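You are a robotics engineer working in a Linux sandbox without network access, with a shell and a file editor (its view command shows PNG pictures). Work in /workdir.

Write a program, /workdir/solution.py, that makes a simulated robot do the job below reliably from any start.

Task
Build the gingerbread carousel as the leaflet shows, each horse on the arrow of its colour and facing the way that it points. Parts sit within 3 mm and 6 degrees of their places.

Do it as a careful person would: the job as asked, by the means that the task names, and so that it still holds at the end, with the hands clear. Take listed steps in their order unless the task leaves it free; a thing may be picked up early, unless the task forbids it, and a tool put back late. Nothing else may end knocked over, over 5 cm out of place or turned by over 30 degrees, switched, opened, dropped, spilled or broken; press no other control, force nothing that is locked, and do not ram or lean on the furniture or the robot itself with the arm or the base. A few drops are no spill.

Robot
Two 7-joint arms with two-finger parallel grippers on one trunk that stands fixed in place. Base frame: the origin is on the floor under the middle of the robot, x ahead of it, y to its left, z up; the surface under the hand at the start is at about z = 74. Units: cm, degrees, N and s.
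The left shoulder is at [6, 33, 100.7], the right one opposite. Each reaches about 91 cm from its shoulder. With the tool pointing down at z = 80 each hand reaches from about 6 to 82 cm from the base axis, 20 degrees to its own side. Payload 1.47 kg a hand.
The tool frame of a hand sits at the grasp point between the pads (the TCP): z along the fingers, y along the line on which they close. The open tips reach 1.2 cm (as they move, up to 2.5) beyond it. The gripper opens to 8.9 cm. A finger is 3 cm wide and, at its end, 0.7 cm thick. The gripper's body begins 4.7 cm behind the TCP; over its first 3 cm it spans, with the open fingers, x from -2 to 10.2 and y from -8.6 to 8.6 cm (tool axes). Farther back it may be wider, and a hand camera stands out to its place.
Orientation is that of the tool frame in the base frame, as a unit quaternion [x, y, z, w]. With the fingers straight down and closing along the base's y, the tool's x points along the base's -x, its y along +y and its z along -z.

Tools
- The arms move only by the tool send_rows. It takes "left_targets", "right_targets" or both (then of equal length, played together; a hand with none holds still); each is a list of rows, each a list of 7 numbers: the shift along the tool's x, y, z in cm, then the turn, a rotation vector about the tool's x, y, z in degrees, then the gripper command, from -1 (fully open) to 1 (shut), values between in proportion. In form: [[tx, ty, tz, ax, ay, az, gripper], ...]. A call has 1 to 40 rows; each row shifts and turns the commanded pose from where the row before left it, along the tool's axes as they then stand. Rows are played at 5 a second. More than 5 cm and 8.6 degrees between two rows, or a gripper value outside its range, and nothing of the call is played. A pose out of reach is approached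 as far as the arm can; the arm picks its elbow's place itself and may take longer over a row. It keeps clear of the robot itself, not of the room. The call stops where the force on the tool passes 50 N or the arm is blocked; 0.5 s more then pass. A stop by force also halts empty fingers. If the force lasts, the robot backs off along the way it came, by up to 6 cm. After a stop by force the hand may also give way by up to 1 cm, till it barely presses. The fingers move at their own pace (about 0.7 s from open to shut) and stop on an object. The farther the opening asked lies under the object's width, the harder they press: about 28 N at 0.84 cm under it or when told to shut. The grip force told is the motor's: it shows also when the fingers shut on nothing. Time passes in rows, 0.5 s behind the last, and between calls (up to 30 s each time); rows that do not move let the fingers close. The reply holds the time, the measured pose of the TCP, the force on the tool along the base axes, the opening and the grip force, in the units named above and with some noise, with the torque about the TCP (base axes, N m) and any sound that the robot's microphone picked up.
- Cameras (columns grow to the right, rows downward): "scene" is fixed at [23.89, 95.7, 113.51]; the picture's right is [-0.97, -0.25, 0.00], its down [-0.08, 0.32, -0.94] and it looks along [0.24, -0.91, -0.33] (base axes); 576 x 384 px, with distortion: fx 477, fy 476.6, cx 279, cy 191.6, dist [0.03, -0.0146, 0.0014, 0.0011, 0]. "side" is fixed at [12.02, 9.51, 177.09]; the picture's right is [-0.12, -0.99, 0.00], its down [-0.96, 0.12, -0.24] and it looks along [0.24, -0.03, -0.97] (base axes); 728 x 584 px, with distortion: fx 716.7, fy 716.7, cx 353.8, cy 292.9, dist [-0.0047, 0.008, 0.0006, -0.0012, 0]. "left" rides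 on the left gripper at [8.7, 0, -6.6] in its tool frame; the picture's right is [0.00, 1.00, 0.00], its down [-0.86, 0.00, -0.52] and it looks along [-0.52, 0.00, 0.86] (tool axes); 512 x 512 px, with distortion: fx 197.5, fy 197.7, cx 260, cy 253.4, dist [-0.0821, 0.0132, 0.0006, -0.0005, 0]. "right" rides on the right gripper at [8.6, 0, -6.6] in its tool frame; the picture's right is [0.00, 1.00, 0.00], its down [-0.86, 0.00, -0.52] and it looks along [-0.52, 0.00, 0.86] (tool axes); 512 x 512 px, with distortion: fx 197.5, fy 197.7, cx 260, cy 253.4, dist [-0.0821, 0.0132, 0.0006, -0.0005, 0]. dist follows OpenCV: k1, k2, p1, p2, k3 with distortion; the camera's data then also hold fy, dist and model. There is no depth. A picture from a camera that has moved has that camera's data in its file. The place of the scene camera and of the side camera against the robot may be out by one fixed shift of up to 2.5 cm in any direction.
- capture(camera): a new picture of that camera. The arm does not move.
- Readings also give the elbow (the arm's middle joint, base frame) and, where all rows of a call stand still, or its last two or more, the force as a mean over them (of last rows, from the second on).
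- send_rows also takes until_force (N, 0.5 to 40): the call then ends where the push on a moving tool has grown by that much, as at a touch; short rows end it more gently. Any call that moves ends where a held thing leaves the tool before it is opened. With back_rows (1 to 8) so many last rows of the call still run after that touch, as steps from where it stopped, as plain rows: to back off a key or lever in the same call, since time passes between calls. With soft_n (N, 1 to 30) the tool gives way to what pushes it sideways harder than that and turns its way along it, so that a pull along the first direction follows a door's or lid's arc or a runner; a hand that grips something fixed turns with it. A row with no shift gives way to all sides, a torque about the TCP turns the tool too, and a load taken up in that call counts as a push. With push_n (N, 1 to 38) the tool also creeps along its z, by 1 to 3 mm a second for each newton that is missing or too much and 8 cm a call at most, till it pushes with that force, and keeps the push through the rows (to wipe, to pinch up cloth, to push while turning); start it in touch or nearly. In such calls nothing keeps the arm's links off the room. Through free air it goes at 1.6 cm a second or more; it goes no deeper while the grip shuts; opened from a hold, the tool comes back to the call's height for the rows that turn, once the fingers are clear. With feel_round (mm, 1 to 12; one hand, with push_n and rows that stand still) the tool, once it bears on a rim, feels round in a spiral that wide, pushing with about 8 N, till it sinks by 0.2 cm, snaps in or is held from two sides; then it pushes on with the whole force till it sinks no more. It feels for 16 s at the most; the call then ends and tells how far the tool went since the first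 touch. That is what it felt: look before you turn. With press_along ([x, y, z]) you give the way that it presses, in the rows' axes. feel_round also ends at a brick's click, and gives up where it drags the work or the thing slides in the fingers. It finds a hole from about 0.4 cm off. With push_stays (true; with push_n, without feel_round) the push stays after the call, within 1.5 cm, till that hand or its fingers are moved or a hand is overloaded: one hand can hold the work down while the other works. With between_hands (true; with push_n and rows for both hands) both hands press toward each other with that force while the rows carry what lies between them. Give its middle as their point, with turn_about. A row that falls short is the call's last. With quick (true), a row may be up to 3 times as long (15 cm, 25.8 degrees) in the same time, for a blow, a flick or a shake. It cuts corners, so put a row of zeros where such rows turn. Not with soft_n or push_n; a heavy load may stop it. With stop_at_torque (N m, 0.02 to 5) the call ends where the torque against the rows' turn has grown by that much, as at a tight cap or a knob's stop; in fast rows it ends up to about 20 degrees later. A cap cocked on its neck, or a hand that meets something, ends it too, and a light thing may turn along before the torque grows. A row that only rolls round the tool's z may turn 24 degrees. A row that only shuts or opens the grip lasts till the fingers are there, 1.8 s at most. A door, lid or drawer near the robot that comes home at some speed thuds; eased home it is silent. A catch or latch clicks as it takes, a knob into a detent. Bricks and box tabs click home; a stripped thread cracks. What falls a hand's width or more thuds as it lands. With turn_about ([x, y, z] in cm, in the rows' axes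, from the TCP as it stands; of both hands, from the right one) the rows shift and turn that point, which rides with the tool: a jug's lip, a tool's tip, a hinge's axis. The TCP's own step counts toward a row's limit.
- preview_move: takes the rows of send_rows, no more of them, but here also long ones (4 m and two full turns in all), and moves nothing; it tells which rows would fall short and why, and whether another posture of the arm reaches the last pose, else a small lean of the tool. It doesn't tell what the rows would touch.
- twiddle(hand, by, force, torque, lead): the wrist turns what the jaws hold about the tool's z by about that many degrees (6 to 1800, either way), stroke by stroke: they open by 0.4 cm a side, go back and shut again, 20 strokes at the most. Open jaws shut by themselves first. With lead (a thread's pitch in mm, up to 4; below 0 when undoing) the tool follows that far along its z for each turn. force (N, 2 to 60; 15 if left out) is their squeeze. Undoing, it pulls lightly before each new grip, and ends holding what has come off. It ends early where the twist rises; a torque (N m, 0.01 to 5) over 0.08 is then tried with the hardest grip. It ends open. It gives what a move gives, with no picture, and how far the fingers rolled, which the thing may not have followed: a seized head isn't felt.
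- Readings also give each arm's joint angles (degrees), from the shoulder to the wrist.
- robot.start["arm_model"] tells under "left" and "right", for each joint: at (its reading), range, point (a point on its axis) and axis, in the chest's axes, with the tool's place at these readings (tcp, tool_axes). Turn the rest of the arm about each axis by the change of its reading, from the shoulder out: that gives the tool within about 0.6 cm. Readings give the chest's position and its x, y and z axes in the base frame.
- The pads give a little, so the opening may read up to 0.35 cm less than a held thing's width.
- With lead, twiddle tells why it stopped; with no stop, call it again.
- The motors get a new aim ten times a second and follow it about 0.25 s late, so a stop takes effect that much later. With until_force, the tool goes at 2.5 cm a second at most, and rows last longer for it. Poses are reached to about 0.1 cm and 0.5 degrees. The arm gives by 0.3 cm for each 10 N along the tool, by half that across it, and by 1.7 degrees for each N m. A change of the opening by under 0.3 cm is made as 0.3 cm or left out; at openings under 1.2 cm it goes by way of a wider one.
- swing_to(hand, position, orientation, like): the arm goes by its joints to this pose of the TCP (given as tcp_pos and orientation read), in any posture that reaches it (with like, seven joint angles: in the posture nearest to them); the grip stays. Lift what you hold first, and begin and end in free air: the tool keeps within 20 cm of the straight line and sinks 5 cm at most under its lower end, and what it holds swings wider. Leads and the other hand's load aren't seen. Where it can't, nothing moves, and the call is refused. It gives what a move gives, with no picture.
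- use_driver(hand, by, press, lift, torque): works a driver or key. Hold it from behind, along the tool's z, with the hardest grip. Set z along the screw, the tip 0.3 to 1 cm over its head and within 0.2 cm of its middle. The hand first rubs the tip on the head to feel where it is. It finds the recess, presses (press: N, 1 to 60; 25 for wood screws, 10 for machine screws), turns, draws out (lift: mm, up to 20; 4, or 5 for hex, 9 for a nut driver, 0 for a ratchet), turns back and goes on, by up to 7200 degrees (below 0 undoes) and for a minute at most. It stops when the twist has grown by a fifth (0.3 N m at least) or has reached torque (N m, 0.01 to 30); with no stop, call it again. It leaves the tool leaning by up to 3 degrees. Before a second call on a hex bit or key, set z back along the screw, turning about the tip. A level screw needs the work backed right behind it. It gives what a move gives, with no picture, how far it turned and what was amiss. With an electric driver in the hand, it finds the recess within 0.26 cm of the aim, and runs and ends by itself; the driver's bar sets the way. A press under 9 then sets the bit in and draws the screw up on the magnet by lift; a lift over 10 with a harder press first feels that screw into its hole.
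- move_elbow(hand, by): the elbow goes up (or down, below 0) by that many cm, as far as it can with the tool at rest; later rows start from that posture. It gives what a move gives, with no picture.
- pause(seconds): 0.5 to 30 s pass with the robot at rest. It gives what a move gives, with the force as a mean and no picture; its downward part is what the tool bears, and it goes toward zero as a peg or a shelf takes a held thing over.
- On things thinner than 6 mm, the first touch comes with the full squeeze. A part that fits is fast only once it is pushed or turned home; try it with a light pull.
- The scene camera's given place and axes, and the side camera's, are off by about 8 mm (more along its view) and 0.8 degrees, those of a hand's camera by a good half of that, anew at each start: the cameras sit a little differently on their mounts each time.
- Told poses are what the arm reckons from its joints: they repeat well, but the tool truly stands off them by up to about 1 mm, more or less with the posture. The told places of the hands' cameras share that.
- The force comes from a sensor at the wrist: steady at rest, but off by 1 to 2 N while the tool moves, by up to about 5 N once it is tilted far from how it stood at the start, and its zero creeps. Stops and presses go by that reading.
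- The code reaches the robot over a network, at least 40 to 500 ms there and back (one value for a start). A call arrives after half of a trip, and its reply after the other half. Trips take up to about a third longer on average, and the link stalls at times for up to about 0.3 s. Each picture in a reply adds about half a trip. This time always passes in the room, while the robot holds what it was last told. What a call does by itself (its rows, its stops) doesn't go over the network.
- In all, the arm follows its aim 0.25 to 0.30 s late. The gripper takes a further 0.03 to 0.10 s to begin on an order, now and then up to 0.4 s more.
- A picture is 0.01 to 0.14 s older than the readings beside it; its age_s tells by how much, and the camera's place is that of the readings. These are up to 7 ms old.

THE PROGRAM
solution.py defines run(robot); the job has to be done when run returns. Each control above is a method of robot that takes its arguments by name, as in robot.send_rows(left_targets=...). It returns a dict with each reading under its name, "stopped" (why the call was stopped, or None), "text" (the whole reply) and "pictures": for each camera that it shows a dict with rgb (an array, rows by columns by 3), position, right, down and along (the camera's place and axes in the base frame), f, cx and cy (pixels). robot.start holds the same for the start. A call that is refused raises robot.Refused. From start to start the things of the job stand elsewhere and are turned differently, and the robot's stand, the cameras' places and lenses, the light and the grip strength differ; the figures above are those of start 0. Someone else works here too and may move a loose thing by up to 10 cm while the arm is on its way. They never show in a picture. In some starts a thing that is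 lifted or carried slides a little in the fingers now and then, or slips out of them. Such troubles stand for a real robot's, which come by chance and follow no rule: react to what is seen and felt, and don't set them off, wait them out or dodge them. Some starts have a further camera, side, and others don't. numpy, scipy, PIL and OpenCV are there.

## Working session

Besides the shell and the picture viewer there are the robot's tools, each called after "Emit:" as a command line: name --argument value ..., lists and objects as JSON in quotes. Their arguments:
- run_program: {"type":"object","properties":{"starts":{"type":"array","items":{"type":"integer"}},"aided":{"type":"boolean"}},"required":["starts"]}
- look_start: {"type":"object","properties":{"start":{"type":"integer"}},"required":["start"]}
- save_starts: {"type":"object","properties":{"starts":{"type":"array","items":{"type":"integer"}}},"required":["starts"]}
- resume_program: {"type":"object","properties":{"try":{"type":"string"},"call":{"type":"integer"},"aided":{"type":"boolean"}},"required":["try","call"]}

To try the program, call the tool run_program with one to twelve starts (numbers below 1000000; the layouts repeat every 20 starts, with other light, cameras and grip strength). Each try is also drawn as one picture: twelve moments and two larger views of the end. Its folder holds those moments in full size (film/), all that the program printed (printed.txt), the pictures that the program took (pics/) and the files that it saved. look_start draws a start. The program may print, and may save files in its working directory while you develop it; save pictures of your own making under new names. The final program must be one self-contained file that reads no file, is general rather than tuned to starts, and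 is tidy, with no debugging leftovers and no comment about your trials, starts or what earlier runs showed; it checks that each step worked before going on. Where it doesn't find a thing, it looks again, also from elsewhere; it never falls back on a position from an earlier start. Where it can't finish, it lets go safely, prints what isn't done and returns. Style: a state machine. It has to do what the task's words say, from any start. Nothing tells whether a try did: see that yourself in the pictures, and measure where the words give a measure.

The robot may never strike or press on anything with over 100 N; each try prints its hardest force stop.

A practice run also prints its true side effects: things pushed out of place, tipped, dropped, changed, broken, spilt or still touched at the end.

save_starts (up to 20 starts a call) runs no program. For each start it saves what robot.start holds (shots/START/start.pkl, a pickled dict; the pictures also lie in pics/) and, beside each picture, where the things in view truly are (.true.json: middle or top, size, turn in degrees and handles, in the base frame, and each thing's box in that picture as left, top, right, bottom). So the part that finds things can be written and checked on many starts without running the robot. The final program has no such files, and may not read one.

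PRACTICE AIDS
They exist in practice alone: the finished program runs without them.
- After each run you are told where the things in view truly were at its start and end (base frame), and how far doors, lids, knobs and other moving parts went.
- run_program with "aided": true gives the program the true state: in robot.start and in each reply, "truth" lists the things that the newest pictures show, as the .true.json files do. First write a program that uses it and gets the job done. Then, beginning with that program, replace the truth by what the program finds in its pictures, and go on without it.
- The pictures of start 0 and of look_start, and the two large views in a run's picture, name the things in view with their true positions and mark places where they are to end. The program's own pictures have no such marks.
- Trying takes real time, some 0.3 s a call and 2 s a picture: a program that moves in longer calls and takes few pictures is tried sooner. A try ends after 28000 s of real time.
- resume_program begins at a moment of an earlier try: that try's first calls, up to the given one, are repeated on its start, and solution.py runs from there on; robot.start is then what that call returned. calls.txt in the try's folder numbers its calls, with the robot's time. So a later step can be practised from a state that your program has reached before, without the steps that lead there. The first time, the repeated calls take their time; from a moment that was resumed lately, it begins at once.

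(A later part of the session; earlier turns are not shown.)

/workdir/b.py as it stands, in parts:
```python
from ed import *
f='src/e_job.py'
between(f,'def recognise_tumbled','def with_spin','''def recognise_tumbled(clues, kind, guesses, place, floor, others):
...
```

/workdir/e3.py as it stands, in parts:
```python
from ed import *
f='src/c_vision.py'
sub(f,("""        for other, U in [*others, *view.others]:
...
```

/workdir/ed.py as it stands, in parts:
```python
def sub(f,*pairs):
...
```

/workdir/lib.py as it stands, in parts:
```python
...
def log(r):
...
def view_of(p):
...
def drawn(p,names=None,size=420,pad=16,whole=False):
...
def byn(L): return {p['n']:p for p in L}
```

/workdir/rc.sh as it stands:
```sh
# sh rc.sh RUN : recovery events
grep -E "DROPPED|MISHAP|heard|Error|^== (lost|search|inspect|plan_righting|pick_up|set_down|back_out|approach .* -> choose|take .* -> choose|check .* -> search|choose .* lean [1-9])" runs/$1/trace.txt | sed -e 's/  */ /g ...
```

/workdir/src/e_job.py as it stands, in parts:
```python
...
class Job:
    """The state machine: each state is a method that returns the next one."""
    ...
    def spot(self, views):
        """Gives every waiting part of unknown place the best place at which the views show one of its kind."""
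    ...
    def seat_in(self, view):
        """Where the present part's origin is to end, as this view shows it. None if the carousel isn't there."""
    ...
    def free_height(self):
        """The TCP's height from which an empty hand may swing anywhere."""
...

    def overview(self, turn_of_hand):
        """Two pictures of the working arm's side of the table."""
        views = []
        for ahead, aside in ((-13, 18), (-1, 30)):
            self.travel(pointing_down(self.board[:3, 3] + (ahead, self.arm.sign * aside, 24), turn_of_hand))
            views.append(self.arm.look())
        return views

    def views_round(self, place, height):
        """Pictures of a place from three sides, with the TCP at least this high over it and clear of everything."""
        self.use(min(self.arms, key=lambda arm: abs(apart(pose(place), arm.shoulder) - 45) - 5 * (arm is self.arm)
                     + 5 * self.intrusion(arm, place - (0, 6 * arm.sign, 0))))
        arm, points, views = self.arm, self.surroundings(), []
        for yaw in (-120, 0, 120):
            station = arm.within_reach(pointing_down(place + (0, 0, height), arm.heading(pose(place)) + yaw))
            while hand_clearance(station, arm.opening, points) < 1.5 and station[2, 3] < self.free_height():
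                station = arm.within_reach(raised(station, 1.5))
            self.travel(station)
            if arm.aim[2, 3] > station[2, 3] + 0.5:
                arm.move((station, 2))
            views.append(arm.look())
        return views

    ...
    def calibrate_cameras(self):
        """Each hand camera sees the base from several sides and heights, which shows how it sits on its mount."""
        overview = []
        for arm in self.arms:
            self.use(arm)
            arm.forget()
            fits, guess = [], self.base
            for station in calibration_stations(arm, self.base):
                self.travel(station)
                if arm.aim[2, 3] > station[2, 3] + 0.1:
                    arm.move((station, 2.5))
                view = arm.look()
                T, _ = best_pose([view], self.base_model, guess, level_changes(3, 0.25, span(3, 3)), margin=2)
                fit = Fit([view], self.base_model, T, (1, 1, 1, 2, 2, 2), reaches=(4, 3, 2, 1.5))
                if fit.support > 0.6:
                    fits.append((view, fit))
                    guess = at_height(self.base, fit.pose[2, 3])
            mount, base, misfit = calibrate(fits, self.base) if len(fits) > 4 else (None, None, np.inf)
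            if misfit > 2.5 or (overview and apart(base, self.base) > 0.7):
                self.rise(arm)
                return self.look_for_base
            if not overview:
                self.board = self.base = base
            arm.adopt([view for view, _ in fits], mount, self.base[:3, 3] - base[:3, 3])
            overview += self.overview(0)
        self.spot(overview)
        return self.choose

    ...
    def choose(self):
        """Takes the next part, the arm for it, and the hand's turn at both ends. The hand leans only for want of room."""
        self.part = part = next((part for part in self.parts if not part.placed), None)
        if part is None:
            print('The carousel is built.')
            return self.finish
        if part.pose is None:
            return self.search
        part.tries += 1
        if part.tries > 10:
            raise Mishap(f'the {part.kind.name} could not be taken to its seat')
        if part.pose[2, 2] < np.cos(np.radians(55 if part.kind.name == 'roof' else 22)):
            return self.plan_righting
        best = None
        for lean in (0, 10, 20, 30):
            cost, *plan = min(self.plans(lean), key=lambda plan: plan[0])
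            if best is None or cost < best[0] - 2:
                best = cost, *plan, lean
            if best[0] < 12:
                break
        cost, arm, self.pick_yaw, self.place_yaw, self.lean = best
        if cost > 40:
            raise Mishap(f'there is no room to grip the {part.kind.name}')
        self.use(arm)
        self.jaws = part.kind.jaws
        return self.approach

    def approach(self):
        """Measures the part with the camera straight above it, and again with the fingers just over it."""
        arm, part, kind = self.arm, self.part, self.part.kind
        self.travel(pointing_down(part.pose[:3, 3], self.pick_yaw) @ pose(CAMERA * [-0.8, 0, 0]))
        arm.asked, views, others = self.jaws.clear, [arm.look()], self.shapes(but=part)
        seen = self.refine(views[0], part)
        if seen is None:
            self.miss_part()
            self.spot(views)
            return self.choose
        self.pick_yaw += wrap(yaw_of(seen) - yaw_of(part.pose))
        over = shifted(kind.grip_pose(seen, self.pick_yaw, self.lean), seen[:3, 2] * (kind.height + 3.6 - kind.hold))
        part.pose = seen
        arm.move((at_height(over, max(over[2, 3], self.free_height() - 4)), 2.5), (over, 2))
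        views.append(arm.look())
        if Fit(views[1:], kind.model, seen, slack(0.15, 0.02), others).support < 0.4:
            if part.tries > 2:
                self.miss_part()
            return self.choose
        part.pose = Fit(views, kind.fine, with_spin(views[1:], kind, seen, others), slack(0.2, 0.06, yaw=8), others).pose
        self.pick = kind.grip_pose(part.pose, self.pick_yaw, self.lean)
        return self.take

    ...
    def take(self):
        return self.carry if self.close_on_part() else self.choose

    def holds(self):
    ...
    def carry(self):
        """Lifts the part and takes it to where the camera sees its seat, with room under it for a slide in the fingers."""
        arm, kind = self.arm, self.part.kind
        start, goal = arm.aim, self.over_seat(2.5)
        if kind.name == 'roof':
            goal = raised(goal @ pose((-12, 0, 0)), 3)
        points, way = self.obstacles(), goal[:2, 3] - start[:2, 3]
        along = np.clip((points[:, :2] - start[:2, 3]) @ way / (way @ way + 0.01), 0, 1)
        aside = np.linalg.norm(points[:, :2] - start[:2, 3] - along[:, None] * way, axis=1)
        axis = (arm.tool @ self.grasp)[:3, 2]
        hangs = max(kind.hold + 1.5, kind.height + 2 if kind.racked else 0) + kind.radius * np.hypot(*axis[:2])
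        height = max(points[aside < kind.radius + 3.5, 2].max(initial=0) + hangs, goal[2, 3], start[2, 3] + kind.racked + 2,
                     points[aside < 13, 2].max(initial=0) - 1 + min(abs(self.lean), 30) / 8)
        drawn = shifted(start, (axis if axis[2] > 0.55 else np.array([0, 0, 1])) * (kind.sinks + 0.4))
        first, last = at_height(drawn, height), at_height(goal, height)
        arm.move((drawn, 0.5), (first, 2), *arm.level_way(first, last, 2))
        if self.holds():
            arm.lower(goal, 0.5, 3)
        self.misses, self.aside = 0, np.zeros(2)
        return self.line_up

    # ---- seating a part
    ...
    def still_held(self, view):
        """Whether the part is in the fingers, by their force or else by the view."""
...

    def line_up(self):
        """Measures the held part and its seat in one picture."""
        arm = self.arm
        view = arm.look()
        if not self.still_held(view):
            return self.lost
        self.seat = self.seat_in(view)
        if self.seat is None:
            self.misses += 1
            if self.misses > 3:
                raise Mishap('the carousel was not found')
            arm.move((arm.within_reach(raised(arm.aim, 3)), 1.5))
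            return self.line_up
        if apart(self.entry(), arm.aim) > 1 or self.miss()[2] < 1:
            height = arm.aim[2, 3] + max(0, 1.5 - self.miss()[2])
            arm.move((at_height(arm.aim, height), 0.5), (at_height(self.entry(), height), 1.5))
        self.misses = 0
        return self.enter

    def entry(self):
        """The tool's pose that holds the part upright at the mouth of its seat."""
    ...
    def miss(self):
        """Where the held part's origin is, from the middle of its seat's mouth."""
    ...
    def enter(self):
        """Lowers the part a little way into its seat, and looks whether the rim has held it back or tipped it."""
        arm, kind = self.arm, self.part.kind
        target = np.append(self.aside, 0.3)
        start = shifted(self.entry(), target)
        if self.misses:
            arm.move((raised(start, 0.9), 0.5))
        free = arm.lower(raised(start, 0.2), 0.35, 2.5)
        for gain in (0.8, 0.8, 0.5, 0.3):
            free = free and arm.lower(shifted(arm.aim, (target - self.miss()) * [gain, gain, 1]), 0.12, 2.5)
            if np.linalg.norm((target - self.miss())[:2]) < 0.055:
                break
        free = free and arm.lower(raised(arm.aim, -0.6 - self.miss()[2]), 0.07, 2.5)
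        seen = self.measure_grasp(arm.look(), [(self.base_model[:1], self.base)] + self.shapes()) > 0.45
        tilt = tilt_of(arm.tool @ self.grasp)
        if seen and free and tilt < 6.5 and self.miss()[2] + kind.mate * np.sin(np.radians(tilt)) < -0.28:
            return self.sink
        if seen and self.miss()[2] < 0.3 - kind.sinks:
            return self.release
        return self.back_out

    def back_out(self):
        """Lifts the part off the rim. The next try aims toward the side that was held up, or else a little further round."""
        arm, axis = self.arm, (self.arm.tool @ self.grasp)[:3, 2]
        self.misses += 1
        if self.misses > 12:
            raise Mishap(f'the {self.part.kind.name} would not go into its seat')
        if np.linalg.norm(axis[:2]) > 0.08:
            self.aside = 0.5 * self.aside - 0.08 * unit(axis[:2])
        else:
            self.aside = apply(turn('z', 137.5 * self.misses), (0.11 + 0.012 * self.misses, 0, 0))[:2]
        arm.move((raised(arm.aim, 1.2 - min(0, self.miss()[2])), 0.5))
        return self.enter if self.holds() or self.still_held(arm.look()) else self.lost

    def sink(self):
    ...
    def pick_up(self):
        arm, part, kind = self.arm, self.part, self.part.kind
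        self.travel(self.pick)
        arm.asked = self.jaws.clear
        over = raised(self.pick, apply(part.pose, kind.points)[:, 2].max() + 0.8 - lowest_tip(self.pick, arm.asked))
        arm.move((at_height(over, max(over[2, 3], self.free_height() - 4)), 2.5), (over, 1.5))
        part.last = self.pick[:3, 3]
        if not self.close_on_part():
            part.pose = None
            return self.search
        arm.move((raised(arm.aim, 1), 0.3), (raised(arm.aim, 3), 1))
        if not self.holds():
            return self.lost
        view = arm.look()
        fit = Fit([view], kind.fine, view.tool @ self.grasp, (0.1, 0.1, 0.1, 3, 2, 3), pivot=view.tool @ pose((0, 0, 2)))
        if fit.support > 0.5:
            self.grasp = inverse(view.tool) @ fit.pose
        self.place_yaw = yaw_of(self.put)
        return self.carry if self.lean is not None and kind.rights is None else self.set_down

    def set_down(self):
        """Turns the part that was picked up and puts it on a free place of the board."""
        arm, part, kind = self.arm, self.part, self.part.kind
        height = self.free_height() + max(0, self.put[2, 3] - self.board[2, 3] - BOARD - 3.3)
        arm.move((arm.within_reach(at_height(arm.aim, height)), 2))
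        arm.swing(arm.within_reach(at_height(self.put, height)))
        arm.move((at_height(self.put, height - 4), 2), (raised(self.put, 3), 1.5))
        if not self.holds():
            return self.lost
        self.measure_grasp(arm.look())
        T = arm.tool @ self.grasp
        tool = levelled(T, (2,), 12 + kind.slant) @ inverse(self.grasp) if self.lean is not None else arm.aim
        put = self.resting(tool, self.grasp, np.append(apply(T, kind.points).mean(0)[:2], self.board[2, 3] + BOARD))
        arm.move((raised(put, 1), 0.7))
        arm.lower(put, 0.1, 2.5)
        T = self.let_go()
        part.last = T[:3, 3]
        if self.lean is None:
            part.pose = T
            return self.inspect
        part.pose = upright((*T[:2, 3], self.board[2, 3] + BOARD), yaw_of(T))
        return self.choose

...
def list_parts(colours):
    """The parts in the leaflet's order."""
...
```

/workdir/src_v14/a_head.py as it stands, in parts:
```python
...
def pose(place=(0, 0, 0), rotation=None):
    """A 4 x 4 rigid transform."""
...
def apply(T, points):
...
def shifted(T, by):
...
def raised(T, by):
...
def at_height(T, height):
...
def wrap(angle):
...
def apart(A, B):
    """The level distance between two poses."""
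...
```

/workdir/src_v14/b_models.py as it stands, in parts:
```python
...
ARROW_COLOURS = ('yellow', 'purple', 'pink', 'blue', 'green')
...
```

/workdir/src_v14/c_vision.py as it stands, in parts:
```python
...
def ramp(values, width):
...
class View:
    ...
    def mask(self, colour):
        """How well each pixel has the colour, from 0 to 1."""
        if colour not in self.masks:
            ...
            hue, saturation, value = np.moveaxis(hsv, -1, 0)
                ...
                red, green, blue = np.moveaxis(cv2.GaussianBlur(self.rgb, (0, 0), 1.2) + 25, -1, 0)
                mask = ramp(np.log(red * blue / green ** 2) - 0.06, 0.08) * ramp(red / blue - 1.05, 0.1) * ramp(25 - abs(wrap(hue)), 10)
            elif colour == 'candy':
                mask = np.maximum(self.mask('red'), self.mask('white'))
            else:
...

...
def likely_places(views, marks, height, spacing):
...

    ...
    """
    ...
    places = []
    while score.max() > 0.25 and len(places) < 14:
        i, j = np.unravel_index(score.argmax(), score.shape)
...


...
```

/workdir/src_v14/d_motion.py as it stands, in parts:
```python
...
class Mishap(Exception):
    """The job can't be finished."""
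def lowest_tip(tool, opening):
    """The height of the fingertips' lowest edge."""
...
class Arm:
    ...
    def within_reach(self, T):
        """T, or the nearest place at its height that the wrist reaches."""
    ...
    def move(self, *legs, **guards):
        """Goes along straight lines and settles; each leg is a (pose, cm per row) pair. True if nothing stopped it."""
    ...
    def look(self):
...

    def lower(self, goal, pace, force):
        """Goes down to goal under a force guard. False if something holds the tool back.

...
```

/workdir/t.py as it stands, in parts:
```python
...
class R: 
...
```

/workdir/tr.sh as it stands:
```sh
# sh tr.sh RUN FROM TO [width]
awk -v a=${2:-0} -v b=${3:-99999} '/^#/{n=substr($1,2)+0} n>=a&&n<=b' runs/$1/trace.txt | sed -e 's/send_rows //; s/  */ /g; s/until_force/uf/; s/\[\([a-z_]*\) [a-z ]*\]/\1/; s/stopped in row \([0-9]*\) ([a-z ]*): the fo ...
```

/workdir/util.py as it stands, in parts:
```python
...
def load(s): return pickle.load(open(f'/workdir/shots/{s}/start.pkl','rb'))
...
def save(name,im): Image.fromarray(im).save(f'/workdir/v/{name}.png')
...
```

```bash
cd /workdir; cat ed.py; cat mk.sh; diff -r src src_v14 && echo same; cat > e1.py <<'E'
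from ed import *
sub('src/c_vision.py',
("""                mask = ramp(np.log(red * blue / green ** 2) - 0.06, 0.08) * ramp(red / blue - 1.05, 0.1) * ramp(25 - abs(wrap(hue)), 10)
""","""                mask = ramp(np.log(red * blue / green ** 2) - 0.06, 0.08) * ramp(red / blue - 1.05, 0.1) * ramp(25 - abs(wrap(hue)), 10)
                mask = cv2.morphologyEx(mask, cv2.MORPH_CLOSE, cv2.getStructuringElement(cv2.MORPH_ELLIPSE, (9, 9)))
"""),
("len(places) < 14:","len(places) < 20:"))
sub('src/d_motion.py',
("def lower(self, goal, pace, force):","def lower(self, goal, pace=0.5, force=6):"))
sub('src/e_job.py',
("""            if arm.aim[2, 3] > station[2, 3] + 0.5:
                arm.move((station, 2))
""","""            if arm.aim[2, 3] > station[2, 3] + 0.5:
                arm.lower(station)
"""),
("""                    arm.move((station, 2.5))
""","""                    arm.lower(station)
"""),
("""    def overview(self, turn_of_hand):""",'''    def descend(self, goal):
        """Takes the hand over goal, and down to it under a force guard."""
        self.arm.move((at_height(goal, max(goal[2, 3], self.free_height() - 4)), 2.5))
        if self.arm.aim[2, 3] > goal[2, 3]:
            self.arm.lower(goal)

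    def overview(self, turn_of_hand):'''),
("""        part.pose = seen
        arm.move((at_height(over, max(over[2, 3], self.free_height() - 4)), 2.5), (over, 2))
""","""        part.pose = seen
        self.descend(over)
"""),
("""        over = raised(self.pick, apply(part.pose, kind.points)[:, 2].max() + 0.8 - lowest_tip(self.pick, arm.asked))
        arm.move((at_height(over, max(over[2, 3], self.free_height() - 4)), 2.5), (over, 1.5))
""","""        self.descend(raised(self.pick, apply(part.pose, kind.points)[:, 2].max() + 0.8 - lowest_tip(self.pick, arm.asked)))
"""),
("""        arm.move((at_height(self.put, height - 4), 2), (raised(self.put, 3), 1.5))
""","""        if not arm.lower(raised(self.put, 3)):
            raise Mishap(f'there is no room to set the {kind.name} down')
"""),
('''        """Takes the next part, the arm for it, and the hand's turn at both ends. The hand leans only for want of room."""
        self.part = part = next((part for part in self.parts if not part.placed), None)
        if part is None:
            print('The carousel is built.')
            return self.finish
''','''        """Takes the next part, the arm for it, and the hand's turn at both ends. The hand leans only for want of room.

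        A part that hasn't been seen yet is looked for first, since it may stand in the way.
        """
        waiting = [part for part in self.parts if not part.placed]
        if not waiting:
            print('The carousel is built.')
            return self.finish
        self.part = part = next((part for part in waiting if part.pose is None and part.last is None), waiting[0])
        self.misses, self.aside = 0, np.zeros(2)
'''),
("""        self.misses, self.aside = 0, np.zeros(2)
        return self.line_up
""","""        return self.line_up
"""),
('''    def line_up(self):
        """Measures the held part and its seat in one picture."""
        arm = self.arm
        view = arm.look()
        if not self.still_held(view):
            return self.lost
        self.seat = self.seat_in(view)
        if self.seat is None:
            self.misses += 1
            if self.misses > 3:
                raise Mishap('the carousel was not found')
            arm.move((arm.within_reach(raised(arm.aim, 3)), 1.5))
            return self.line_up
''','''    def count_miss(self, weight, reason):
        self.misses += weight
        if self.misses > 12:
            raise Mishap(reason)

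    def line_up(self):
        """Measures the held part and its seat in one picture."""
        arm, base = self.arm, self.base
        view = arm.look()
        if not self.still_held(view):
            return self.lost
        self.seat = self.seat_in(view)
        if self.seat is None:
            self.count_miss(3, 'the carousel was not found')
            arm.move((arm.within_reach(raised(arm.aim, 3)), 1.5))
            return self.line_up
        if apart(base, self.base) > 1:
            self.count_miss(1, 'the carousel does not stay in its place')
            return self.carry
'''),
("""(at_height(self.entry(), height), 1.5))
        self.misses = 0
""","""(at_height(self.entry(), height), 1.5))
"""),
("""        target = np.append(self.aside, 0.3)
        start = shifted(self.entry(), target)
        if self.misses:
            arm.move((raised(start, 0.9), 0.5))
        free = arm.lower(raised(start, 0.2), 0.35, 2.5)
""","""        target, force = np.append(self.aside, 0.3), min(2.5 + 0.4 * self.misses, 4)
        free = arm.lower(raised(shifted(self.entry(), target), 0.2), 0.35, force)
"""),
("[gain, gain, 1]), 0.12, 2.5)","[gain, gain, 1]), 0.12, force)"),
("-0.6 - self.miss()[2]), 0.07, 2.5)","-0.6 - self.miss()[2]), 0.07, force)"),
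('''        """Lifts the part off the rim. The next try aims toward the side that was held up, or else a little further round."""
        arm, axis = self.arm, (self.arm.tool @ self.grasp)[:3, 2]
        self.misses += 1
        if self.misses > 12:
            raise Mishap(f'the {self.part.kind.name} would not go into its seat')
''','''        """Starts over from above. The next try aims toward the side that the rim held up, or else a little further round."""
        axis = (self.arm.tool @ self.grasp)[:3, 2]
        self.count_miss(1, f'the {self.part.kind.name} would not go into its seat')
'''),
("""        arm.move((raised(arm.aim, 1.2 - min(0, self.miss()[2])), 0.5))
        return self.enter if self.holds() or self.still_held(arm.look()) else self.lost
""","""        return self.carry
"""))
E
python e1.py; diff -r src src_v14 | grep -c '^[<>]'
```

```text
def sub(f,*pairs):
    s=open(f).read()
    for a,b in pairs:
        assert s.count(a)==1,(a,s.count(a))
        s=s.replace(a,b)
    open(f,'w').write(s)
def between(f,a,b,new):
    s=open(f).read(); i=s.index(a); j=s.index(b,i); open(f,'w').write(s[:i]+new+s[j:])
# sh mk.sh [run n state [extra.py]]
cd /workdir; cat src/*.py dev.py devrun.py > solution.py
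if [ -n "$2" ]; then python -c "
import pickle,zlib,base64
S=pickle.load(open('runs/$1/states.pkl','rb'))[$2,'$3']
print('STATE=',base64.b64encode(zlib.compress(pickle.dumps(S))))" >> solution.py; fi
[ -f extra.py ] && cat extra.py >> solution.py
python -c "import ast;ast.parse(open('solution.py').read())"
same
72
```

```bash
cd /workdir; cat > e1.py <<'E'
from ed import *
sub('src/e_job.py',("""        if not arm.lower(raised(self.put, 3)):
""","""        arm.move((at_height(self.put, height - 4), 2))
        if not arm.lower(raised(self.put, 3)):
"""))
E
python e1.py; cp extra.py hook_drop_seed3.py; cat > extra.py <<'E'
def STOP(job,r,state):
    job.__dict__.setdefault('cur',job.part); return state==job.choose and job.cur.placed or job.cur.tries>7
E
sh mk.sh 044_start107 56 line_up
```

```text
(no output)
```

Emit:
resume_program --try "044_start107" --call 56 --aided true

```text
start 107: the program ran to its end; ended at 153 s after 23 calls; force stops 0; side effects: none; picture: runs/045_start107/film.png
truly, at the start (base frame, cm): gingerbread base middle [48.1, 4.8, 76.9], turned -89.0 degrees; pink gingerbread horse middle [51.7, -28.4, 79.0], turned -179.0 degrees; blue gingerbread horse middle [51.4, -12.8, 79.0], turned 1.0 degrees; green gingerbread horse middle [51.8, -33.6, 79.0], turned 1.0 degrees; yellow gingerbread horse middle [51.5, -18.0, 79.0], turned -179.0 degrees; purple gingerbread horse middle [51.6, -23.2, 79.0], turned 1.0 degrees; wafer column middle [33.4, 21.0, 80.8], turned -89.0 degrees; candy stick middle [37.0, -17.0, 82.6], turned -89.0 degrees; gumdrop middle [31.3, 14.9, 76.5], turned -89.0 degrees; candy stick middle [37.1, -21.6, 82.6], turned -89.0 degrees; gumdrop middle [31.4, 9.7, 76.5], turned -89.0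 degrees; candy stick middle [37.2, -26.2, 82.6], turned -89.0 degrees; gumdrop middle [31.5, 4.5, 76.5], turned -89.0 degrees; candy stick middle [37.2, -30.8, 82.6], turned -89.0 degrees; gumdrop middle [31.5, -0.7, 76.5], turned -89.0 degrees; candy stick middle [37.3, -35.4, 82.6], turned -89.0 degrees
truly, at the end (base frame, cm): gingerbread base middle [47.8, 11.7, 76.9], turned -90.0 degrees; pink gingerbread horse middle [51.7, -28.4, 79.0], turned -179.0 degrees; blue gingerbread horse middle [51.4, -12.8, 79.0], turned 1.0 degrees; green gingerbread horse middle [51.8, -33.6, 79.0], turned 1.0 degrees; yellow gingerbread horse middle [53.0, 15.5, 79.8], turned 126.0 degrees; purple gingerbread horse middle [51.6, -23.2, 79.0], turned 1.0 degrees; wafer column middle [33.4, 21.0, 80.8], turned -89.0 degrees; candy stick middle [37.0, -17.0, 82.6], turned -89.0 degrees; gumdrop middle [31.3, 14.9, 76.5], turned -89.0 degrees; candy stick middle [37.1, -21.6, 82.6], turned -89.0 degrees; gumdrop middle [31.4, 9.7, 76.5], turned -89.0 degrees; candy stick middle [37.2, -26.2, 82.6], turned -89.0 degrees; gumdrop middle [31.5, 4.5, 76.5], turned -89.0 degrees; candy stick middle [37.2, -30.8, 82.6], turned -89.0 degrees; gumdrop middle [31.5, -0.7, 76.5], turned -89.0 degrees; candy stick middle [37.3, -35.4, 82.6], turned -89.0 degrees
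real 104 s
```

```bash
cd /workdir; sh tr.sh 045_start107 0 999 150 | grep -v "fit horse"; sh tr.sh 044_start107 46 56 120 | grep -v " fit"; sh mk.sh 036_start69 260 line_up
```

```text
 fit base sup 0.97 n 740 [-0.009 -0.027 0.016 -0.018 0.05 0.05 -0.014] rel [-0.009 -0.027 0.016] yaw 0.0 tilt 0.1
== line_up yellow horse -> enter n 57 cpu 1.2 grasp [-0.013 0.034 5.572] tilt 0.5
#58 t116.2 enter right 7 {'uf': 2.5} [53.33, 8.62, 84.47] e(0.04 0.03 -0.00) m(0.07 -0.01 0.50) F[0.1, -0.1, 0.2] o0.9 g2.6 
#59 t117.5 enter right 3 {'uf': 2.5} [53.22, 8.65, 84.24] e(-0.02 0.09 -0.03) m(-0.06 0.07 0.27) F[0.1, 0.0, 0.3] o0.9 g2.5 
#60 t118.5 enter right 2 {'uf': 2.5} [53.27, 8.51, 84.26] e(-0.02 0.00 -0.04) m(-0.01 -0.07 0.29) F[0.1, 0.0, 0.0] o0.9 g2.5 
#61 t119.5 enter right 2 {'uf': 2.5} [53.27, 8.52, 84.26] e(-0.02 -0.03 -0.05) m(-0.01 -0.06 0.29) F[0.2, 0.2, 0.2] o0.9 g2.7 
#62 t120.5 enter right 2 {'uf': 2.5} [53.38, 8.55, 84.28] e(0.09 -0.02 -0.04) m(0.10 -0.03 0.31) F[0.3, -0.1, 0.1] o0.9 g2.9 
#63 t122.7 enter right 14 {'uf': 2.5} [53.35, 8.58, 83.95] e(0.06 0.01 0.54) m(0.07 -0.00 -0.02) F[0.4, 0.1, 0.0] o0.9 g2.8 STOP8 
#64 t124.2 enter right 9 {'uf': 2.5} [53.31, 8.59, 83.91] e(0.02 0.02 0.50) m(0.03 0.01 -0.06) F[0.3, -0.1, 1.1] o0.9 g2.9 STOP5 
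== enter yellow horse -> back_out n 65 cpu 1.6 miss [ 0.058 0.025 -0.063] grasp [-0.014 0.003 5.575] tilt 0.4
== back_out yellow horse -> carry n 65 cpu 0.0 
#66 t128.3 carry right 9 [53.32, 8.54, 87.14] e(0.07 -0.08 0.03) F[0.2, 0.1, 0.2] o0.9 g3.3 
#67 t129.5 carry right 3 {'uf': 3} [53.31, 8.55, 86.47] e(0.06 -0.07 0.01) F[0.1, 0.1, 0.4] o0.9 g3.1 
== carry yellow horse -> line_up n 67 cpu 0.0 
 fit base sup 0.11 n 712 [-0.037 0.148 0.051 -0.057 0.033 -0.945 0.001] rel [0.113 0.448 0.051] yaw -0.9 tilt 0.1
 fit base sup 0.97 n 461 [ 0.033 -0.114 0.029 0.027 0.033 -1.077 -0.017] rel [-0.217 6.886 0.029] yaw -1.1 tilt 0.0
== line_up yellow horse -> carry n 68 cpu 3.5 grasp [-0.034 0.007 5.558] tilt 0.5
#69 t136.0 carry right 11 [53.03, 15.37, 89.69] e(0.04 -0.02 0.03) F[0.2, 0.0, 0.3] o0.9 g3.1 
#70 t138.2 carry right 8 {'uf': 3} [53.07, 15.4, 86.43] e(0.08 0.01 -0.02) F[0.2, -0.3, 0.1] o0.9 g3.3 
== carry yellow horse -> line_up n 70 cpu 0.0 
 fit base sup 0.97 n 734 [-0.028 0.002 0.021 -0.025 0.016 0.001 -0.014] rel [-0.028 0.002 0.021] yaw 0.0 tilt 0.0
== line_up yellow horse -> enter n 71 cpu 1.2 grasp [-0.04 0.023 5.558] tilt 0.6
#72 t141.5 enter right 7 {'uf': 3.3} [52.91, 15.4, 84.5] e(-0.01 -0.02 0.04) m(-0.09 0.01 0.54) F[0.3, -0.1, 0.5] o0.9 g3.1 
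#73 t142.8 enter right 3 {'uf': 3.3} [52.94, 15.41, 84.24] e(0.00 -0.04 0.01) m(-0.08 0.06 0.28) F[0.0, -0.2, 0.3] o0.9 g2.7 
#74 t146.2 enter right 14 {'uf': 3.3} [52.93, 15.4, 83.32] e(-0.01 -0.05 -0.03) m(-0.09 0.05 -0.64) F[0.2, -0.1, 0.2] o0.9 g2.6 
== enter yellow horse -> sink n 75 cpu 1.3 miss [-0.036 0.068 -0.661] grasp [-0.02 -0.028 5.574] tilt 0.7
#76 t150.2 sink right 10 {'uf': 2.5} [52.97, 15.42, 82.39] e(0.03 -0.03 -0.07) m(0.00 0.09 -1.59) F[0.2, 0.0, 0.3] o0.9 g2.6 
== sink yellow horse -> release n 76 cpu 0.0 miss [ 0.004 0.088 -1.591]
#77 t151.2 release right 1 [52.97, 15.42, 82.4] e(0.03 -0.03 -0.06) F[0.0, 0.0, 0.3] o2.05 g0.0 
#78 t152.8 release right 5 [52.98, 15.45, 86.76] e(0.04 0.00 -0.06) F[0.0, -0.1, 0.3] o2.05 g0.0 
== release yellow horse -> check n 78 cpu 0.0 
 fit base sup 0.97 n 685 [ 0.028 -0.012 0.033 -0.006 -0.018 0.009 -0.013] rel [ 0.028 -0.012 0.033] yaw 0.0 tilt 0.0
== check yellow horse -> choose n 79 cpu 1.2 
#47 t95.1 [choose] swing_to left 0 [34.93, 50.74, 108.45] e(-12.27 15.93 6.02) F[-0.3, 0.1, 0.0] o8.9 g0.1 
== choose -> approach n 47 cpu 0.0 yellow horse right 1 307 lean 0
#48 t96.6 approach swing_to right 0 [44.52, -17.94, 95.81] e(9.58 23.27 -12.58) F[0.3, 0.2, -0.1] o8.9 g0.0 
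#50 t99.5 approach right 9 [51.51, -17.91, 85.6] e(-0.03 0.02 0.01) F[0.2, 0.0, 0.1] o1.95 g0.2 
== approach yellow horse -> take n 51 cpu 1.2 
#52 t102.8 take right 9 {'uf': 4} [51.52, -17.97, 81.62] e(-0.01 -0.00 0.01) F[0.1, 0.1, 0.3] o1.95 g0.2 
#53 t103.9 take right 1 [51.53, -17.96, 81.62] e(-0.00 0.01 0.01) F[0.2, 0.0, 0.2] o0.96 g0.1 
#54 t105.3 take right 2 [51.53, -17.96, 81.62] e(-0.00 0.01 0.01) F[0.3, 0.0, 0.3] o0.9 g2.7 
== take yellow horse -> carry n 54 cpu 0.0 grasp [0.027 0.008 5.607] tilt 0.3
#55 t110.5 carry right 23 [53.21, 8.75, 89.94] e(-0.03 0.08 -0.05) F[0.0, -0.1, 0.0] o0.9 g3.2 
#56 t112.7 carry right 8 {'uf': 3} [53.26, 8.7, 86.45] e(0.02 0.03 -0.05) F[0.3, 0.0, 0.2] o0.9 g2.9 
== carry yellow horse -> line_up n 56 cpu 0.0 
== line_up yellow horse -> enter n 57 cpu 0.8 grasp [-0. 0.024 5.584] tilt 0.5
```

Emit:
resume_program --try "036_start69" --call 260 --aided true

```text
start 69: the program ran to its end; ended at 757 s after 50 calls; force stops 0; side effects: none; picture: runs/046_start69/film.png
truly, at the start (base frame, cm): gingerbread base middle [41.8, 1.8, 76.9], turned -90.0 degrees; pink gingerbread horse middle [44.9, -31.4, 79.0], turned -180.0 degrees; blue gingerbread horse middle [44.9, -15.8, 79.0], turned 0.0 degrees; green gingerbread horse middle [44.9, -36.6, 79.0], turned 0.0 degrees; yellow gingerbread horse middle [44.9, -21.0, 79.0], turned -180.0 degrees; purple gingerbread horse middle [44.9, -26.2, 79.0], turned 0.0 degrees; wafer column middle [27.3, 18.2, 80.8], turned -90.0 degrees; candy stick middle [30.4, -19.8, 82.6], turned -90.0 degrees; gumdrop middle [25.1, 12.1, 76.5], turned -90.0 degrees; candy stick middle [30.4, -24.4, 82.6], turned -90.0 degrees; gumdrop middle [25.1, 6.9, 76.5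], turned -90.0 degrees; candy stick middle [30.4, -29.0, 82.6], turned -90.0 degrees; gumdrop middle [25.1, 1.7, 76.5], turned -90.0 degrees; candy stick middle [30.4, -33.6, 82.6], turned -90.0 degrees; gumdrop middle [25.2, -3.5, 76.5], turned -90.0 degrees; candy stick middle [30.4, -38.2, 82.6], turned -90.0 degrees
truly, at the end (base frame, cm): gingerbread base middle [41.8, 1.8, 76.9], turned -90.0 degrees; pink gingerbread horse middle [35.5, 1.8, 79.8], turned -90.0 degrees; blue gingerbread horse middle [39.9, -4.3, 79.8], turned -17.0 degrees; green gingerbread horse middle [47.0, -2.0, 79.8], turned 54.0 degrees; yellow gingerbread horse middle [47.0, 5.6, 79.8], turned 126.0 degrees; purple gingerbread horse middle [39.9, 7.9, 79.8], turned -162.0 degrees; wafer column middle [41.9, 1.8, 82.2], turned -104.0 degrees; candy stick middle [44.2, 9.2, 82.6], turned -53.0 degrees; gumdrop middle [25.1, 12.1, 76.5], turned -90.0 degrees; candy stick middle [35.5, 6.3, 82.6], turned -75.0 degrees; gumdrop middle [25.1, 6.9, 76.5], turned -90.0 degrees; candy stick middle [49.7, 1.8, 82.6], turned -70.0 degrees; gumdrop middle [25.1, 1.7, 76.5], turned -90.0 degrees; candy stick middle [30.4, -33.6, 82.6], turned -90.0 degrees; gumdrop middle [25.2, -3.5, 76.5], turned -90.0 degrees; candy stick middle [30.4, -38.2, 82.6], turned -90.0 degrees
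real 231 s
```

```bash
cd /workdir; sh tr.sh 046_start69 0 999 150 | grep -v "fit "; uptime; ps aux --sort=-%cpu | head -4 | cut -c1-150
```

```text
== line_up stick -> enter n 261 cpu 1.2 grasp [-0.025 -0.04 10.141] tilt 0.2
#262 t657.1 enter right 7 {'uf': 2.5} [49.69, 1.8, 89.16] e(0.06 -0.02 0.14) m(0.02 0.01 0.64) F[-0.4, 0.5, -0.4] o1.01 g5.1 
#263 t658.7 enter right 4 {'uf': 2.5} [49.69, 1.79, 88.82] e(0.08 -0.03 0.14) m(0.02 -0.00 0.30) F[-0.3, 0.6, -0.4] o1.01 g5.6 
#264 t661.8 enter right 14 {'uf': 2.5} [49.71, 1.82, 88.15] e(0.10 0.00 0.37) m(0.04 0.03 -0.37) F[0.0, 0.5, 0.9] o1.01 g5.3 STOP12 
#265 t663.6 enter right 7 {'uf': 2.5} [49.62, 1.81, 88.14] e(0.01 -0.01 0.36) m(-0.05 0.02 -0.38) F[-0.4, 0.5, 0.9] o1.01 g5.8 STOP5 
== enter stick -> back_out n 266 cpu 1.1 miss [ 0.033 -0.01 -0.375] grasp [ 0.053 -0.045 10.134] tilt 0.5
== back_out stick -> carry n 266 cpu 0.0 
#267 t668.4 carry right 12 [49.65, 1.75, 96.33] e(0.04 -0.01 -0.06) F[-0.4, 0.4, -0.4] o0.95 g5.8 
#268 t671.6 carry right 12 {'uf': 3} [49.65, 1.72, 90.91] e(0.04 -0.04 -0.11) F[-0.3, 0.3, -0.2] o0.95 g5.5 
== carry stick -> line_up n 268 cpu 0.0 
== line_up stick -> enter n 269 cpu 0.9 grasp [ 0.008 -0.054 10.144] tilt 0.5
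#270 t675.2 enter right 7 {'uf': 2.9} [49.54, 1.86, 88.98] e(0.04 -0.06 -0.05) m(-0.06 0.08 0.45) F[-0.4, 0.8, -0.2] o0.95 g5.4 
#271 t676.6 enter right 3 {'uf': 2.9} [49.51, 1.96, 88.89] e(0.03 -0.01 0.00) m(-0.09 0.12 0.36) F[0.0, 0.3, -0.2] o0.95 g5.3 
#272 t680.2 enter right 15 {'uf': 2.9} [49.53, 1.94, 88.18] e(0.05 -0.03 0.25) m(-0.03 0.09 -0.35) F[-0.4, 0.4, 0.4] o0.95 g5.6 STOP14 
#273 t681.9 enter right 5 {'uf': 2.9} [49.55, 1.91, 88.17] e(0.07 -0.06 0.24) m(-0.03 0.05 -0.36) F[-0.3, 0.2, 0.6] o0.95 g5.3 STOP5 
== enter stick -> back_out n 274 cpu 1.1 miss [ 0.044 0.055 -0.399] grasp [ 0.06 0.07 10.179] tilt 0.5
== back_out stick -> carry n 274 cpu 0.0 
#275 t686.6 carry right 12 [49.49, 1.97, 96.38] e(-0.02 0.14 -0.02) F[-0.3, 0.8, -0.6] o0.95 g5.3 
#276 t689.9 carry right 12 {'uf': 3} [49.48, 1.92, 91.13] e(-0.03 0.09 0.06) F[-0.3, 0.4, -0.5] o0.95 g5.2 
== carry stick -> line_up n 276 cpu 0.0 
== line_up stick -> enter n 277 cpu 0.8 grasp [ 0.007 0.088 10.181] tilt 0.5
#278 t693.4 enter right 7 {'uf': 3.3} [49.56, 1.76, 89.17] e(-0.05 0.11 0.10) m(0.01 -0.13 0.60) F[-0.3, 0.6, -0.3] o0.95 g5.8 
#279 t695.0 enter right 4 {'uf': 3.3} [49.61, 1.66, 88.88] e(0.03 0.10 0.11) m(0.09 -0.11 0.31) F[-0.4, 0.5, -0.3] o0.95 g5.7 
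#280 t696.2 enter right 2 {'uf': 3.3} [49.49, 1.59, 88.87] e(-0.04 0.06 0.10) m(-0.04 -0.16 0.30) F[-0.2, 0.6, -0.5] o0.95 g5.4 
#281 t699.7 enter right 14 {'uf': 3.3} [49.54, 1.62, 88.18] e(0.01 0.09 0.31) m(0.04 -0.15 -0.39) F[-0.5, 0.5, 0.3] o0.95 g5.3 STOP13 
#282 t701.8 enter right 6 {'uf': 3.3} [49.5, 1.63, 88.1] e(-0.03 0.10 0.23) m(-0.00 -0.14 -0.47) F[-0.5, 0.4, -0.5] o0.95 g5.1 STOP6 
== enter stick -> back_out n 283 cpu 1.1 miss [-0.013 -0.014 -0.446] grasp [ 0.194 0. 10.154] tilt 1.0
== back_out stick -> carry n 283 cpu 0.0 
#284 t706.3 carry right 11 [49.55, 1.69, 96.5] e(0.07 -0.00 0.10) F[-0.1, 0.4, -0.8] o0.95 g5.7 
#285 t709.5 carry right 12 {'uf': 3} [49.55, 1.67, 91.01] e(0.07 -0.02 -0.03) F[-0.2, 0.6, -0.3] o0.95 g5.3 
== carry stick -> line_up n 285 cpu 0.0 
== line_up stick -> enter n 286 cpu 0.8 grasp [ 0.155 0.006 10.143] tilt 1.0
#287 t713.0 enter right 7 {'uf': 3.7} [49.7, 1.92, 89.06] e(0.01 -0.01 0.03) m(0.26 0.21 0.53) F[-0.4, 0.6, -0.4] o0.95 g4.7 
#288 t714.5 enter right 3 {'uf': 3.7} [49.69, 1.91, 88.88] e(0.06 0.03 0.07) m(0.15 0.17 0.35) F[-0.3, 0.7, -0.4] o0.95 g5.7 
#289 t715.7 enter right 2 {'uf': 3.7} [49.62, 1.86, 88.75] e(0.04 0.01 -0.01) m(0.08 0.10 0.22) F[-0.2, 0.6, -0.5] o0.95 g5.7 
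#290 t719.1 enter right 13 {'uf': 3.7} [49.6, 1.91, 88.08] e(0.02 0.06 0.14) m(0.06 0.15 -0.45) F[-0.2, 0.3, 2.1] o0.95 g5.1 
== enter stick -> back_out n 291 cpu 1.1 miss [ 0.046 0.06 -0.475] grasp [ 0.089 0.066 10.166] tilt 0.5
== back_out stick -> carry n 291 cpu 0.0 
#292 t723.7 carry right 11 [49.44, 1.78, 96.43] e(-0.05 -0.01 0.04) F[-0.2, 0.1, -0.4] o0.95 g5.2 
#293 t726.9 carry right 12 {'uf': 3} [49.45, 1.74, 90.99] e(-0.04 -0.05 -0.07) F[-0.2, 0.4, -0.4] o0.95 g5.6 
== carry stick -> line_up n 293 cpu 0.0 
== line_up stick -> enter n 294 cpu 0.8 grasp [ 0.173 0.052 10.155] tilt 1.0
#295 t730.5 enter right 7 {'uf': 4} [49.41, 1.78, 89.08] e(-0.00 -0.03 0.01) m(-0.01 0.01 0.51) F[-0.2, 0.3, 0.2] o0.95 g5.1 
#296 t732.2 enter right 3 {'uf': 4} [49.43, 1.79, 88.8] e(0.04 -0.04 -0.06) m(-0.10 -0.03 0.23) F[-0.2, 0.4, -0.3] o0.95 g4.9 
#297 t735.6 enter right 13 {'uf': 4} [49.39, 1.8, 88.07] e(0.00 -0.03 0.04) m(-0.16 -0.03 -0.50) F[-0.1, 0.2, 1.4] o0.95 g5.7 
== enter stick -> sink n 298 cpu 1.2 miss [ 0.019 0.016 -0.503] grasp [ 0.373 0.108 10.154] tilt 2.0
#299 t738.7 sink right 12 {'uf': 2.5} [49.4, 1.8, 88.04] e(0.01 -0.03 1.05) m(0.03 0.02 -0.53) F[0.0, 0.1, 0.1] o0.95 g5.1 STOP4 
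#300 t740.2 sink right 12 {'uf': 2.5} [49.43, 1.81, 88.04] e(0.04 -0.02 1.05) m(0.06 0.03 -0.53) F[-0.2, 0.1, 0.5] o0.95 g5.7 STOP4 
== sink stick -> release n 300 cpu 0.0 miss [ 0.059 0.026 -0.533]
#301 t741.4 release right 1 [49.43, 1.82, 88.04] e(0.00 0.01 0.00) F[-0.3, 0.7, -0.3] o2.23 g0.1 
#302 t743.5 release right 6 [49.31, 1.77, 93.49] e(-0.12 -0.04 0.00) F[-0.1, 0.6, -0.4] o2.23 g0.0 
== release stick -> check n 302 cpu 0.0 
== check stick -> search n 303 cpu 0.6 
#304 t745.7 search right 2 [49.34, 1.76, 95.88] e(-0.09 -0.05 -0.02) F[-0.3, 0.6, -0.4] o2.23 g0.0 
#305 t748.9 search swing_to right 0 [49.68, 1.75, 95.9] e(0.25 -0.06 0.00) F[-0.4, 0.3, -0.5] o2.23 g0.1 
#307 t752.7 search swing_to right 0 [49.6, 1.76, 95.89] e(-0.00 -0.05 -0.01) F[0.0, 0.5, -0.2] o2.23 g0.0 
#309 t756.6 search swing_to right 0 [49.61, 1.72, 95.88] e(0.01 -0.09 -0.02) F[0.0, 0.6, -0.4] o2.23 g0.1 
== search stick -> choose n 310 cpu 1.9 [('stick', ([-11.5, -35.4], 0)), ('stick', ([-11.5, -39.9], 0)), ('roof', ([0.5, 30.0], 0)), ('gumdrop', ([-16
 01:51:22 up 18:40,  0 users,  load average: 0.12, 0.05, 0.15
USER       PID %CPU %MEM    VSZ   RSS TTY      STAT START   TIME COMMAND
root         1  0.2  0.3  64716 13160 ?        S<Ll Dec25   3:03 /process_api --firecracker-init --addr 0.0.0.0:2024 --max-ws-buffer-size 32768 --bloc
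root     29899  0.1  0.0      0     0 ?        I    01:46   0:00 [kdamond.0]
```

```bash
cd /workdir; sh tr.sh 046_start69 301 310 150 | grep -E "fit |==" | cut -c1-140;  cat > x1.py <<'E'
from lib import *
L=log('046_start69'); B=byn(L)
save('a',np.hstack([drawn(B[n],whole=True,size=600) for n in(298,303)]))
E
python x1.py
```

```text
== release stick -> check n 302 cpu 0.0 
 fit base sup 0.90 n 192 [ 0.011 0.024 0.007 0.021 0.089 -0.015 0.004] rel [0.011 0.024 0.007] yaw -0.0 tilt 0.1
 fit stick sup 0.60 n 134 [-0.332 0.016 0.158 0.103 2.164 -1.394 0.007] rel [ 7.556 -0.195 -1.448] yaw 42.1 tilt 2.2
== check stick -> search n 303 cpu 0.6 
 fit base sup 0.87 n 249 [ 0.031 -0.004 0.03 -0.031 0.097 -0.083 0.002] rel [ 0.031 -0.004 0.03 ] yaw -0.1 tilt 0.1
 fit stick sup 0.68 n 119 [ 0.051 0.016 -0.1 0.208 -0.502 0.537 0.046] rel [ 7.854 0.031 -1.684] yaw 43.9 tilt 0.5
 fit base sup 0.84 n 203 [-0.002 -0.01 -0.038 0.142 0.012 -0.097 0.005] rel [-0.002 -0.01 -0.038] yaw -0.1 tilt 0.1
 fit stick sup 0.62 n 115 [-0.242 0.035 0.218 0.124 0.442 -0.833 0.009] rel [ 7.598 -0.161 -1.422] yaw 42.5 tilt 0.4
 fit base sup 0.89 n 291 [ 0.03 -0.001 -0.01 0.025 -0.014 -0.021 -0.002] rel [ 0.03 -0.001 -0.01 ] yaw -0.0 tilt 0.0
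 fit stick sup 0.50 n 126 [ 0.217 -0.221 0.156 -1.446 -0.513 -0.93 -0.038] rel [ 8.14 -0.016 -1.452] yaw 42.5 tilt 1.5
== search stick -> choose n 310 cpu 1.9 [('stick', ([-11.5, -35.4], 0)), ('stick', ([-11.5, -39.9], 0)), ('roof', ([0.5, 30.0], 0)), ('gumdr
```

View /workdir/v/a.png

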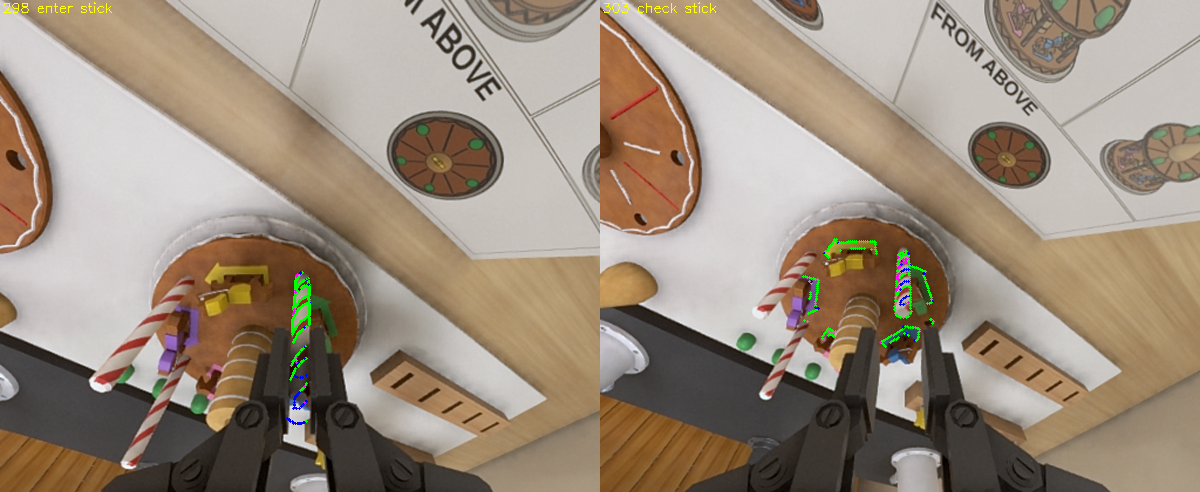

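```bash
cd /workdir; cat > e1.py <<'E'
from ed import *
sub('src/e_job.py',("""        if seen and free and tilt < 6.5 and self.miss()[2] + kind.mate * np.sin(np.radians(tilt)) < -0.28:
""","""        if seen and (free or self.misses > 1) and tilt < 6.5 and self.miss()[2] + kind.mate * np.sin(np.radians(tilt)) < -0.28:
"""))
E
python e1.py; cat > x2.py <<'E'
from lib import *
from t import R
import sys
O=pickle.load(open('overviews.pkl','rb'))
runs=list(O)[int(sys.argv[1])::2]
for r in runs:
    o=O[r]; views=[view_of(p) for p in o['ov']]
    job=Job(R()); job.base=job.board=o['base']; job.parts=list_parts(ARROW_COLOURS); t=time.time()
    job.spot(views)
    old=[T for T in o['poses'] if T is not None]
    d=[None if p.pose is None else min(apart(p.pose,T) for T in old) for p in job.parts]
    bad=[(p.kind.name,x and round(x,2),None if p.pose is None else p.pose[:2,3]) for p,x in zip(job.parts,d) if x is None or x>.3]
    if bad: print(r,bad,round(time.time()-t))
print('done',len(runs),round(time.time()-t))
E
export OMP_NUM_THREADS=1; time (python x2.py 0 > a.txt &  python x2.py 1 > b.txt; wait); cat a.txt b.txt
```

```text
Still running in the background as job /tmp/bash_jobs.1000/fbd8ca53010f (pid 30079).
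```

```bash
cd /workdir; for s in 100 101 103 104; do echo "--- $s"; sh rc.sh 044_start$s 150 | grep -i "star" | grep -v -E "^search|back_out" | head -14; grep -m1 -o "calibrate_cameras -> choose.*" runs/044_start$s/trace.txt | grep -o "\[[ 0-9.-]*\]$"; done; cat a.txt b.txt
```

```text
--- 100
#557 t1230.8 [carry star] send_rows left 23 [41.5, 3.1, 100.7] e(-6.7 -9.9 -0.0) F[-0.6, -1.8, 0.6] o1.7 g0.1 ['heard: thud']
 DROPPED star 18 [-6.7 -9.9 16.9 ]
inspect star -> choose n 578 mid [42.5 3.9 79.8] axis [-0.4 0.3 -0.8] y [-0.6 -0.7 0.0 ]
plan_righting star -> put_off n 578 
 MISHAP the star lies where it cannot be picked up
[48.266 13.034 78.523]
--- 101
#599 t1322.5 [carry star] send_rows right 18 [37.1, -15.7, 100.9] e(-11.3 -17.1 0.0) F[0.7, 0.2, -1.1] o1.7 g0.0 ['heard: thud']
 DROPPED star 13 [-11.5 -17.0 16.9]
inspect star -> choose n 620 mid [ 43.5 -14.6 77.6] axis [-0.5 -0.1 -0.8] y [ 0.1 -0.9 0.0]
plan_righting star -> pick_up n 620 right pick [ 42.6 -14.7 78.3] y10 p-20 put [ 43.4 -23.6 78.4] y0 p-20 None
pick_up star -> set_down n 630 
set_down star -> inspect n 638 mid [ 44.9 -23.5 77.7 ] axis [-0.5 -0.0 -0.8] y [ 0.0 -1. 0.0]
inspect star -> choose n 650 mid [ 44.9 -23.5 77.6] axis [-0.5 -0.0 -0.8] y [ 0.0 -1. 0.0]
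plan_righting star -> pick_up n 650 right pick [ 44.1 -23.5 78.0] y0 p-0 put [ 43.5 -31.1 78.1 ] y0 p-0 None
pick_up star -> set_down n 660 
set_down star -> inspect n 668 mid [ 44.7 -31.2 77.6] axis [-0.5 -0.0 -0.8 ] y [-0.0 -1. 0.0]
inspect star -> choose n 680 mid [ 44.8 -31.2 77.6] axis [-0.5 -0.0 -0.8] y [ 0.0 -1. 0.0]
plan_righting star -> pick_up n 680 right pick [ 43.9 -31.2 78.0] y0 p-0 put [ 43.5 -31.1 78.1 ] y0 p-0 None
pick_up star -> set_down n 690 
set_down star -> inspect n 698 mid [ 44.8 -31.1 77.6] axis [-0.5 -0.0 -0.8] y [-0.0 -1. 0.0]
[48.475  1.342 78.5  ]
--- 103
#622 t1487.8 [carry star] send_rows left 26 [39.3, 11.4, 101.0] e(-3.9 -5.6 0.1) F[-0.2, -0.4, 0.3] o1.8 g0.0 ['heard: thud, thud']
 DROPPED star 21 [-3.8 -5.7 17.0]
inspect star -> choose n 652 mid [34.9 5.0 75.8 ] axis [ 0.5 -0.8 0.1] y [-0.0 -0.1 -0.9 ]
plan_righting star -> put_off n 652 right pick [31.6 0.3 82.4] y-1 p-0 put [49.2 33.4 83.2] y-30 p-55 0
 MISHAP the star lies where it cannot be picked up
[43.334 17.252 78.456]
--- 104
 DROPPED star 8 [-11.5 -16.9 7.7]
inspect star -> choose n 671 mid [ 43.3 -14.1 80.1] axis [-0.9 0.0 0.3] y [-0.0 -1. -0.0]
plan_righting star -> pick_up n 671 right pick [ 41.7 -14.1 83.0] y-0 p-35 put [53.7 0.7 96.6] y-90 p33 32.5
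pick_up star -> carry n 680 
 MISHAP the star would not go into its seat
[53.724  2.889 78.531]
```

```bash
cd /workdir; cat a.txt b.txt
```

```text
done 33 18
044_start102 [('stick', np.float64(9.26), array([ 37.308, -18.172])), ('stick', np.float64(4.63), array([ 37.317, -22.802])), ('stick', None, None), ('stick', None, None)] 23
done 32 20
```

```bash
cd /workdir; mv extra.py extra_stop.py; cp -r src src_v15; sh mk.sh; grep -c "def hook" solution.py
```

```text
0
```

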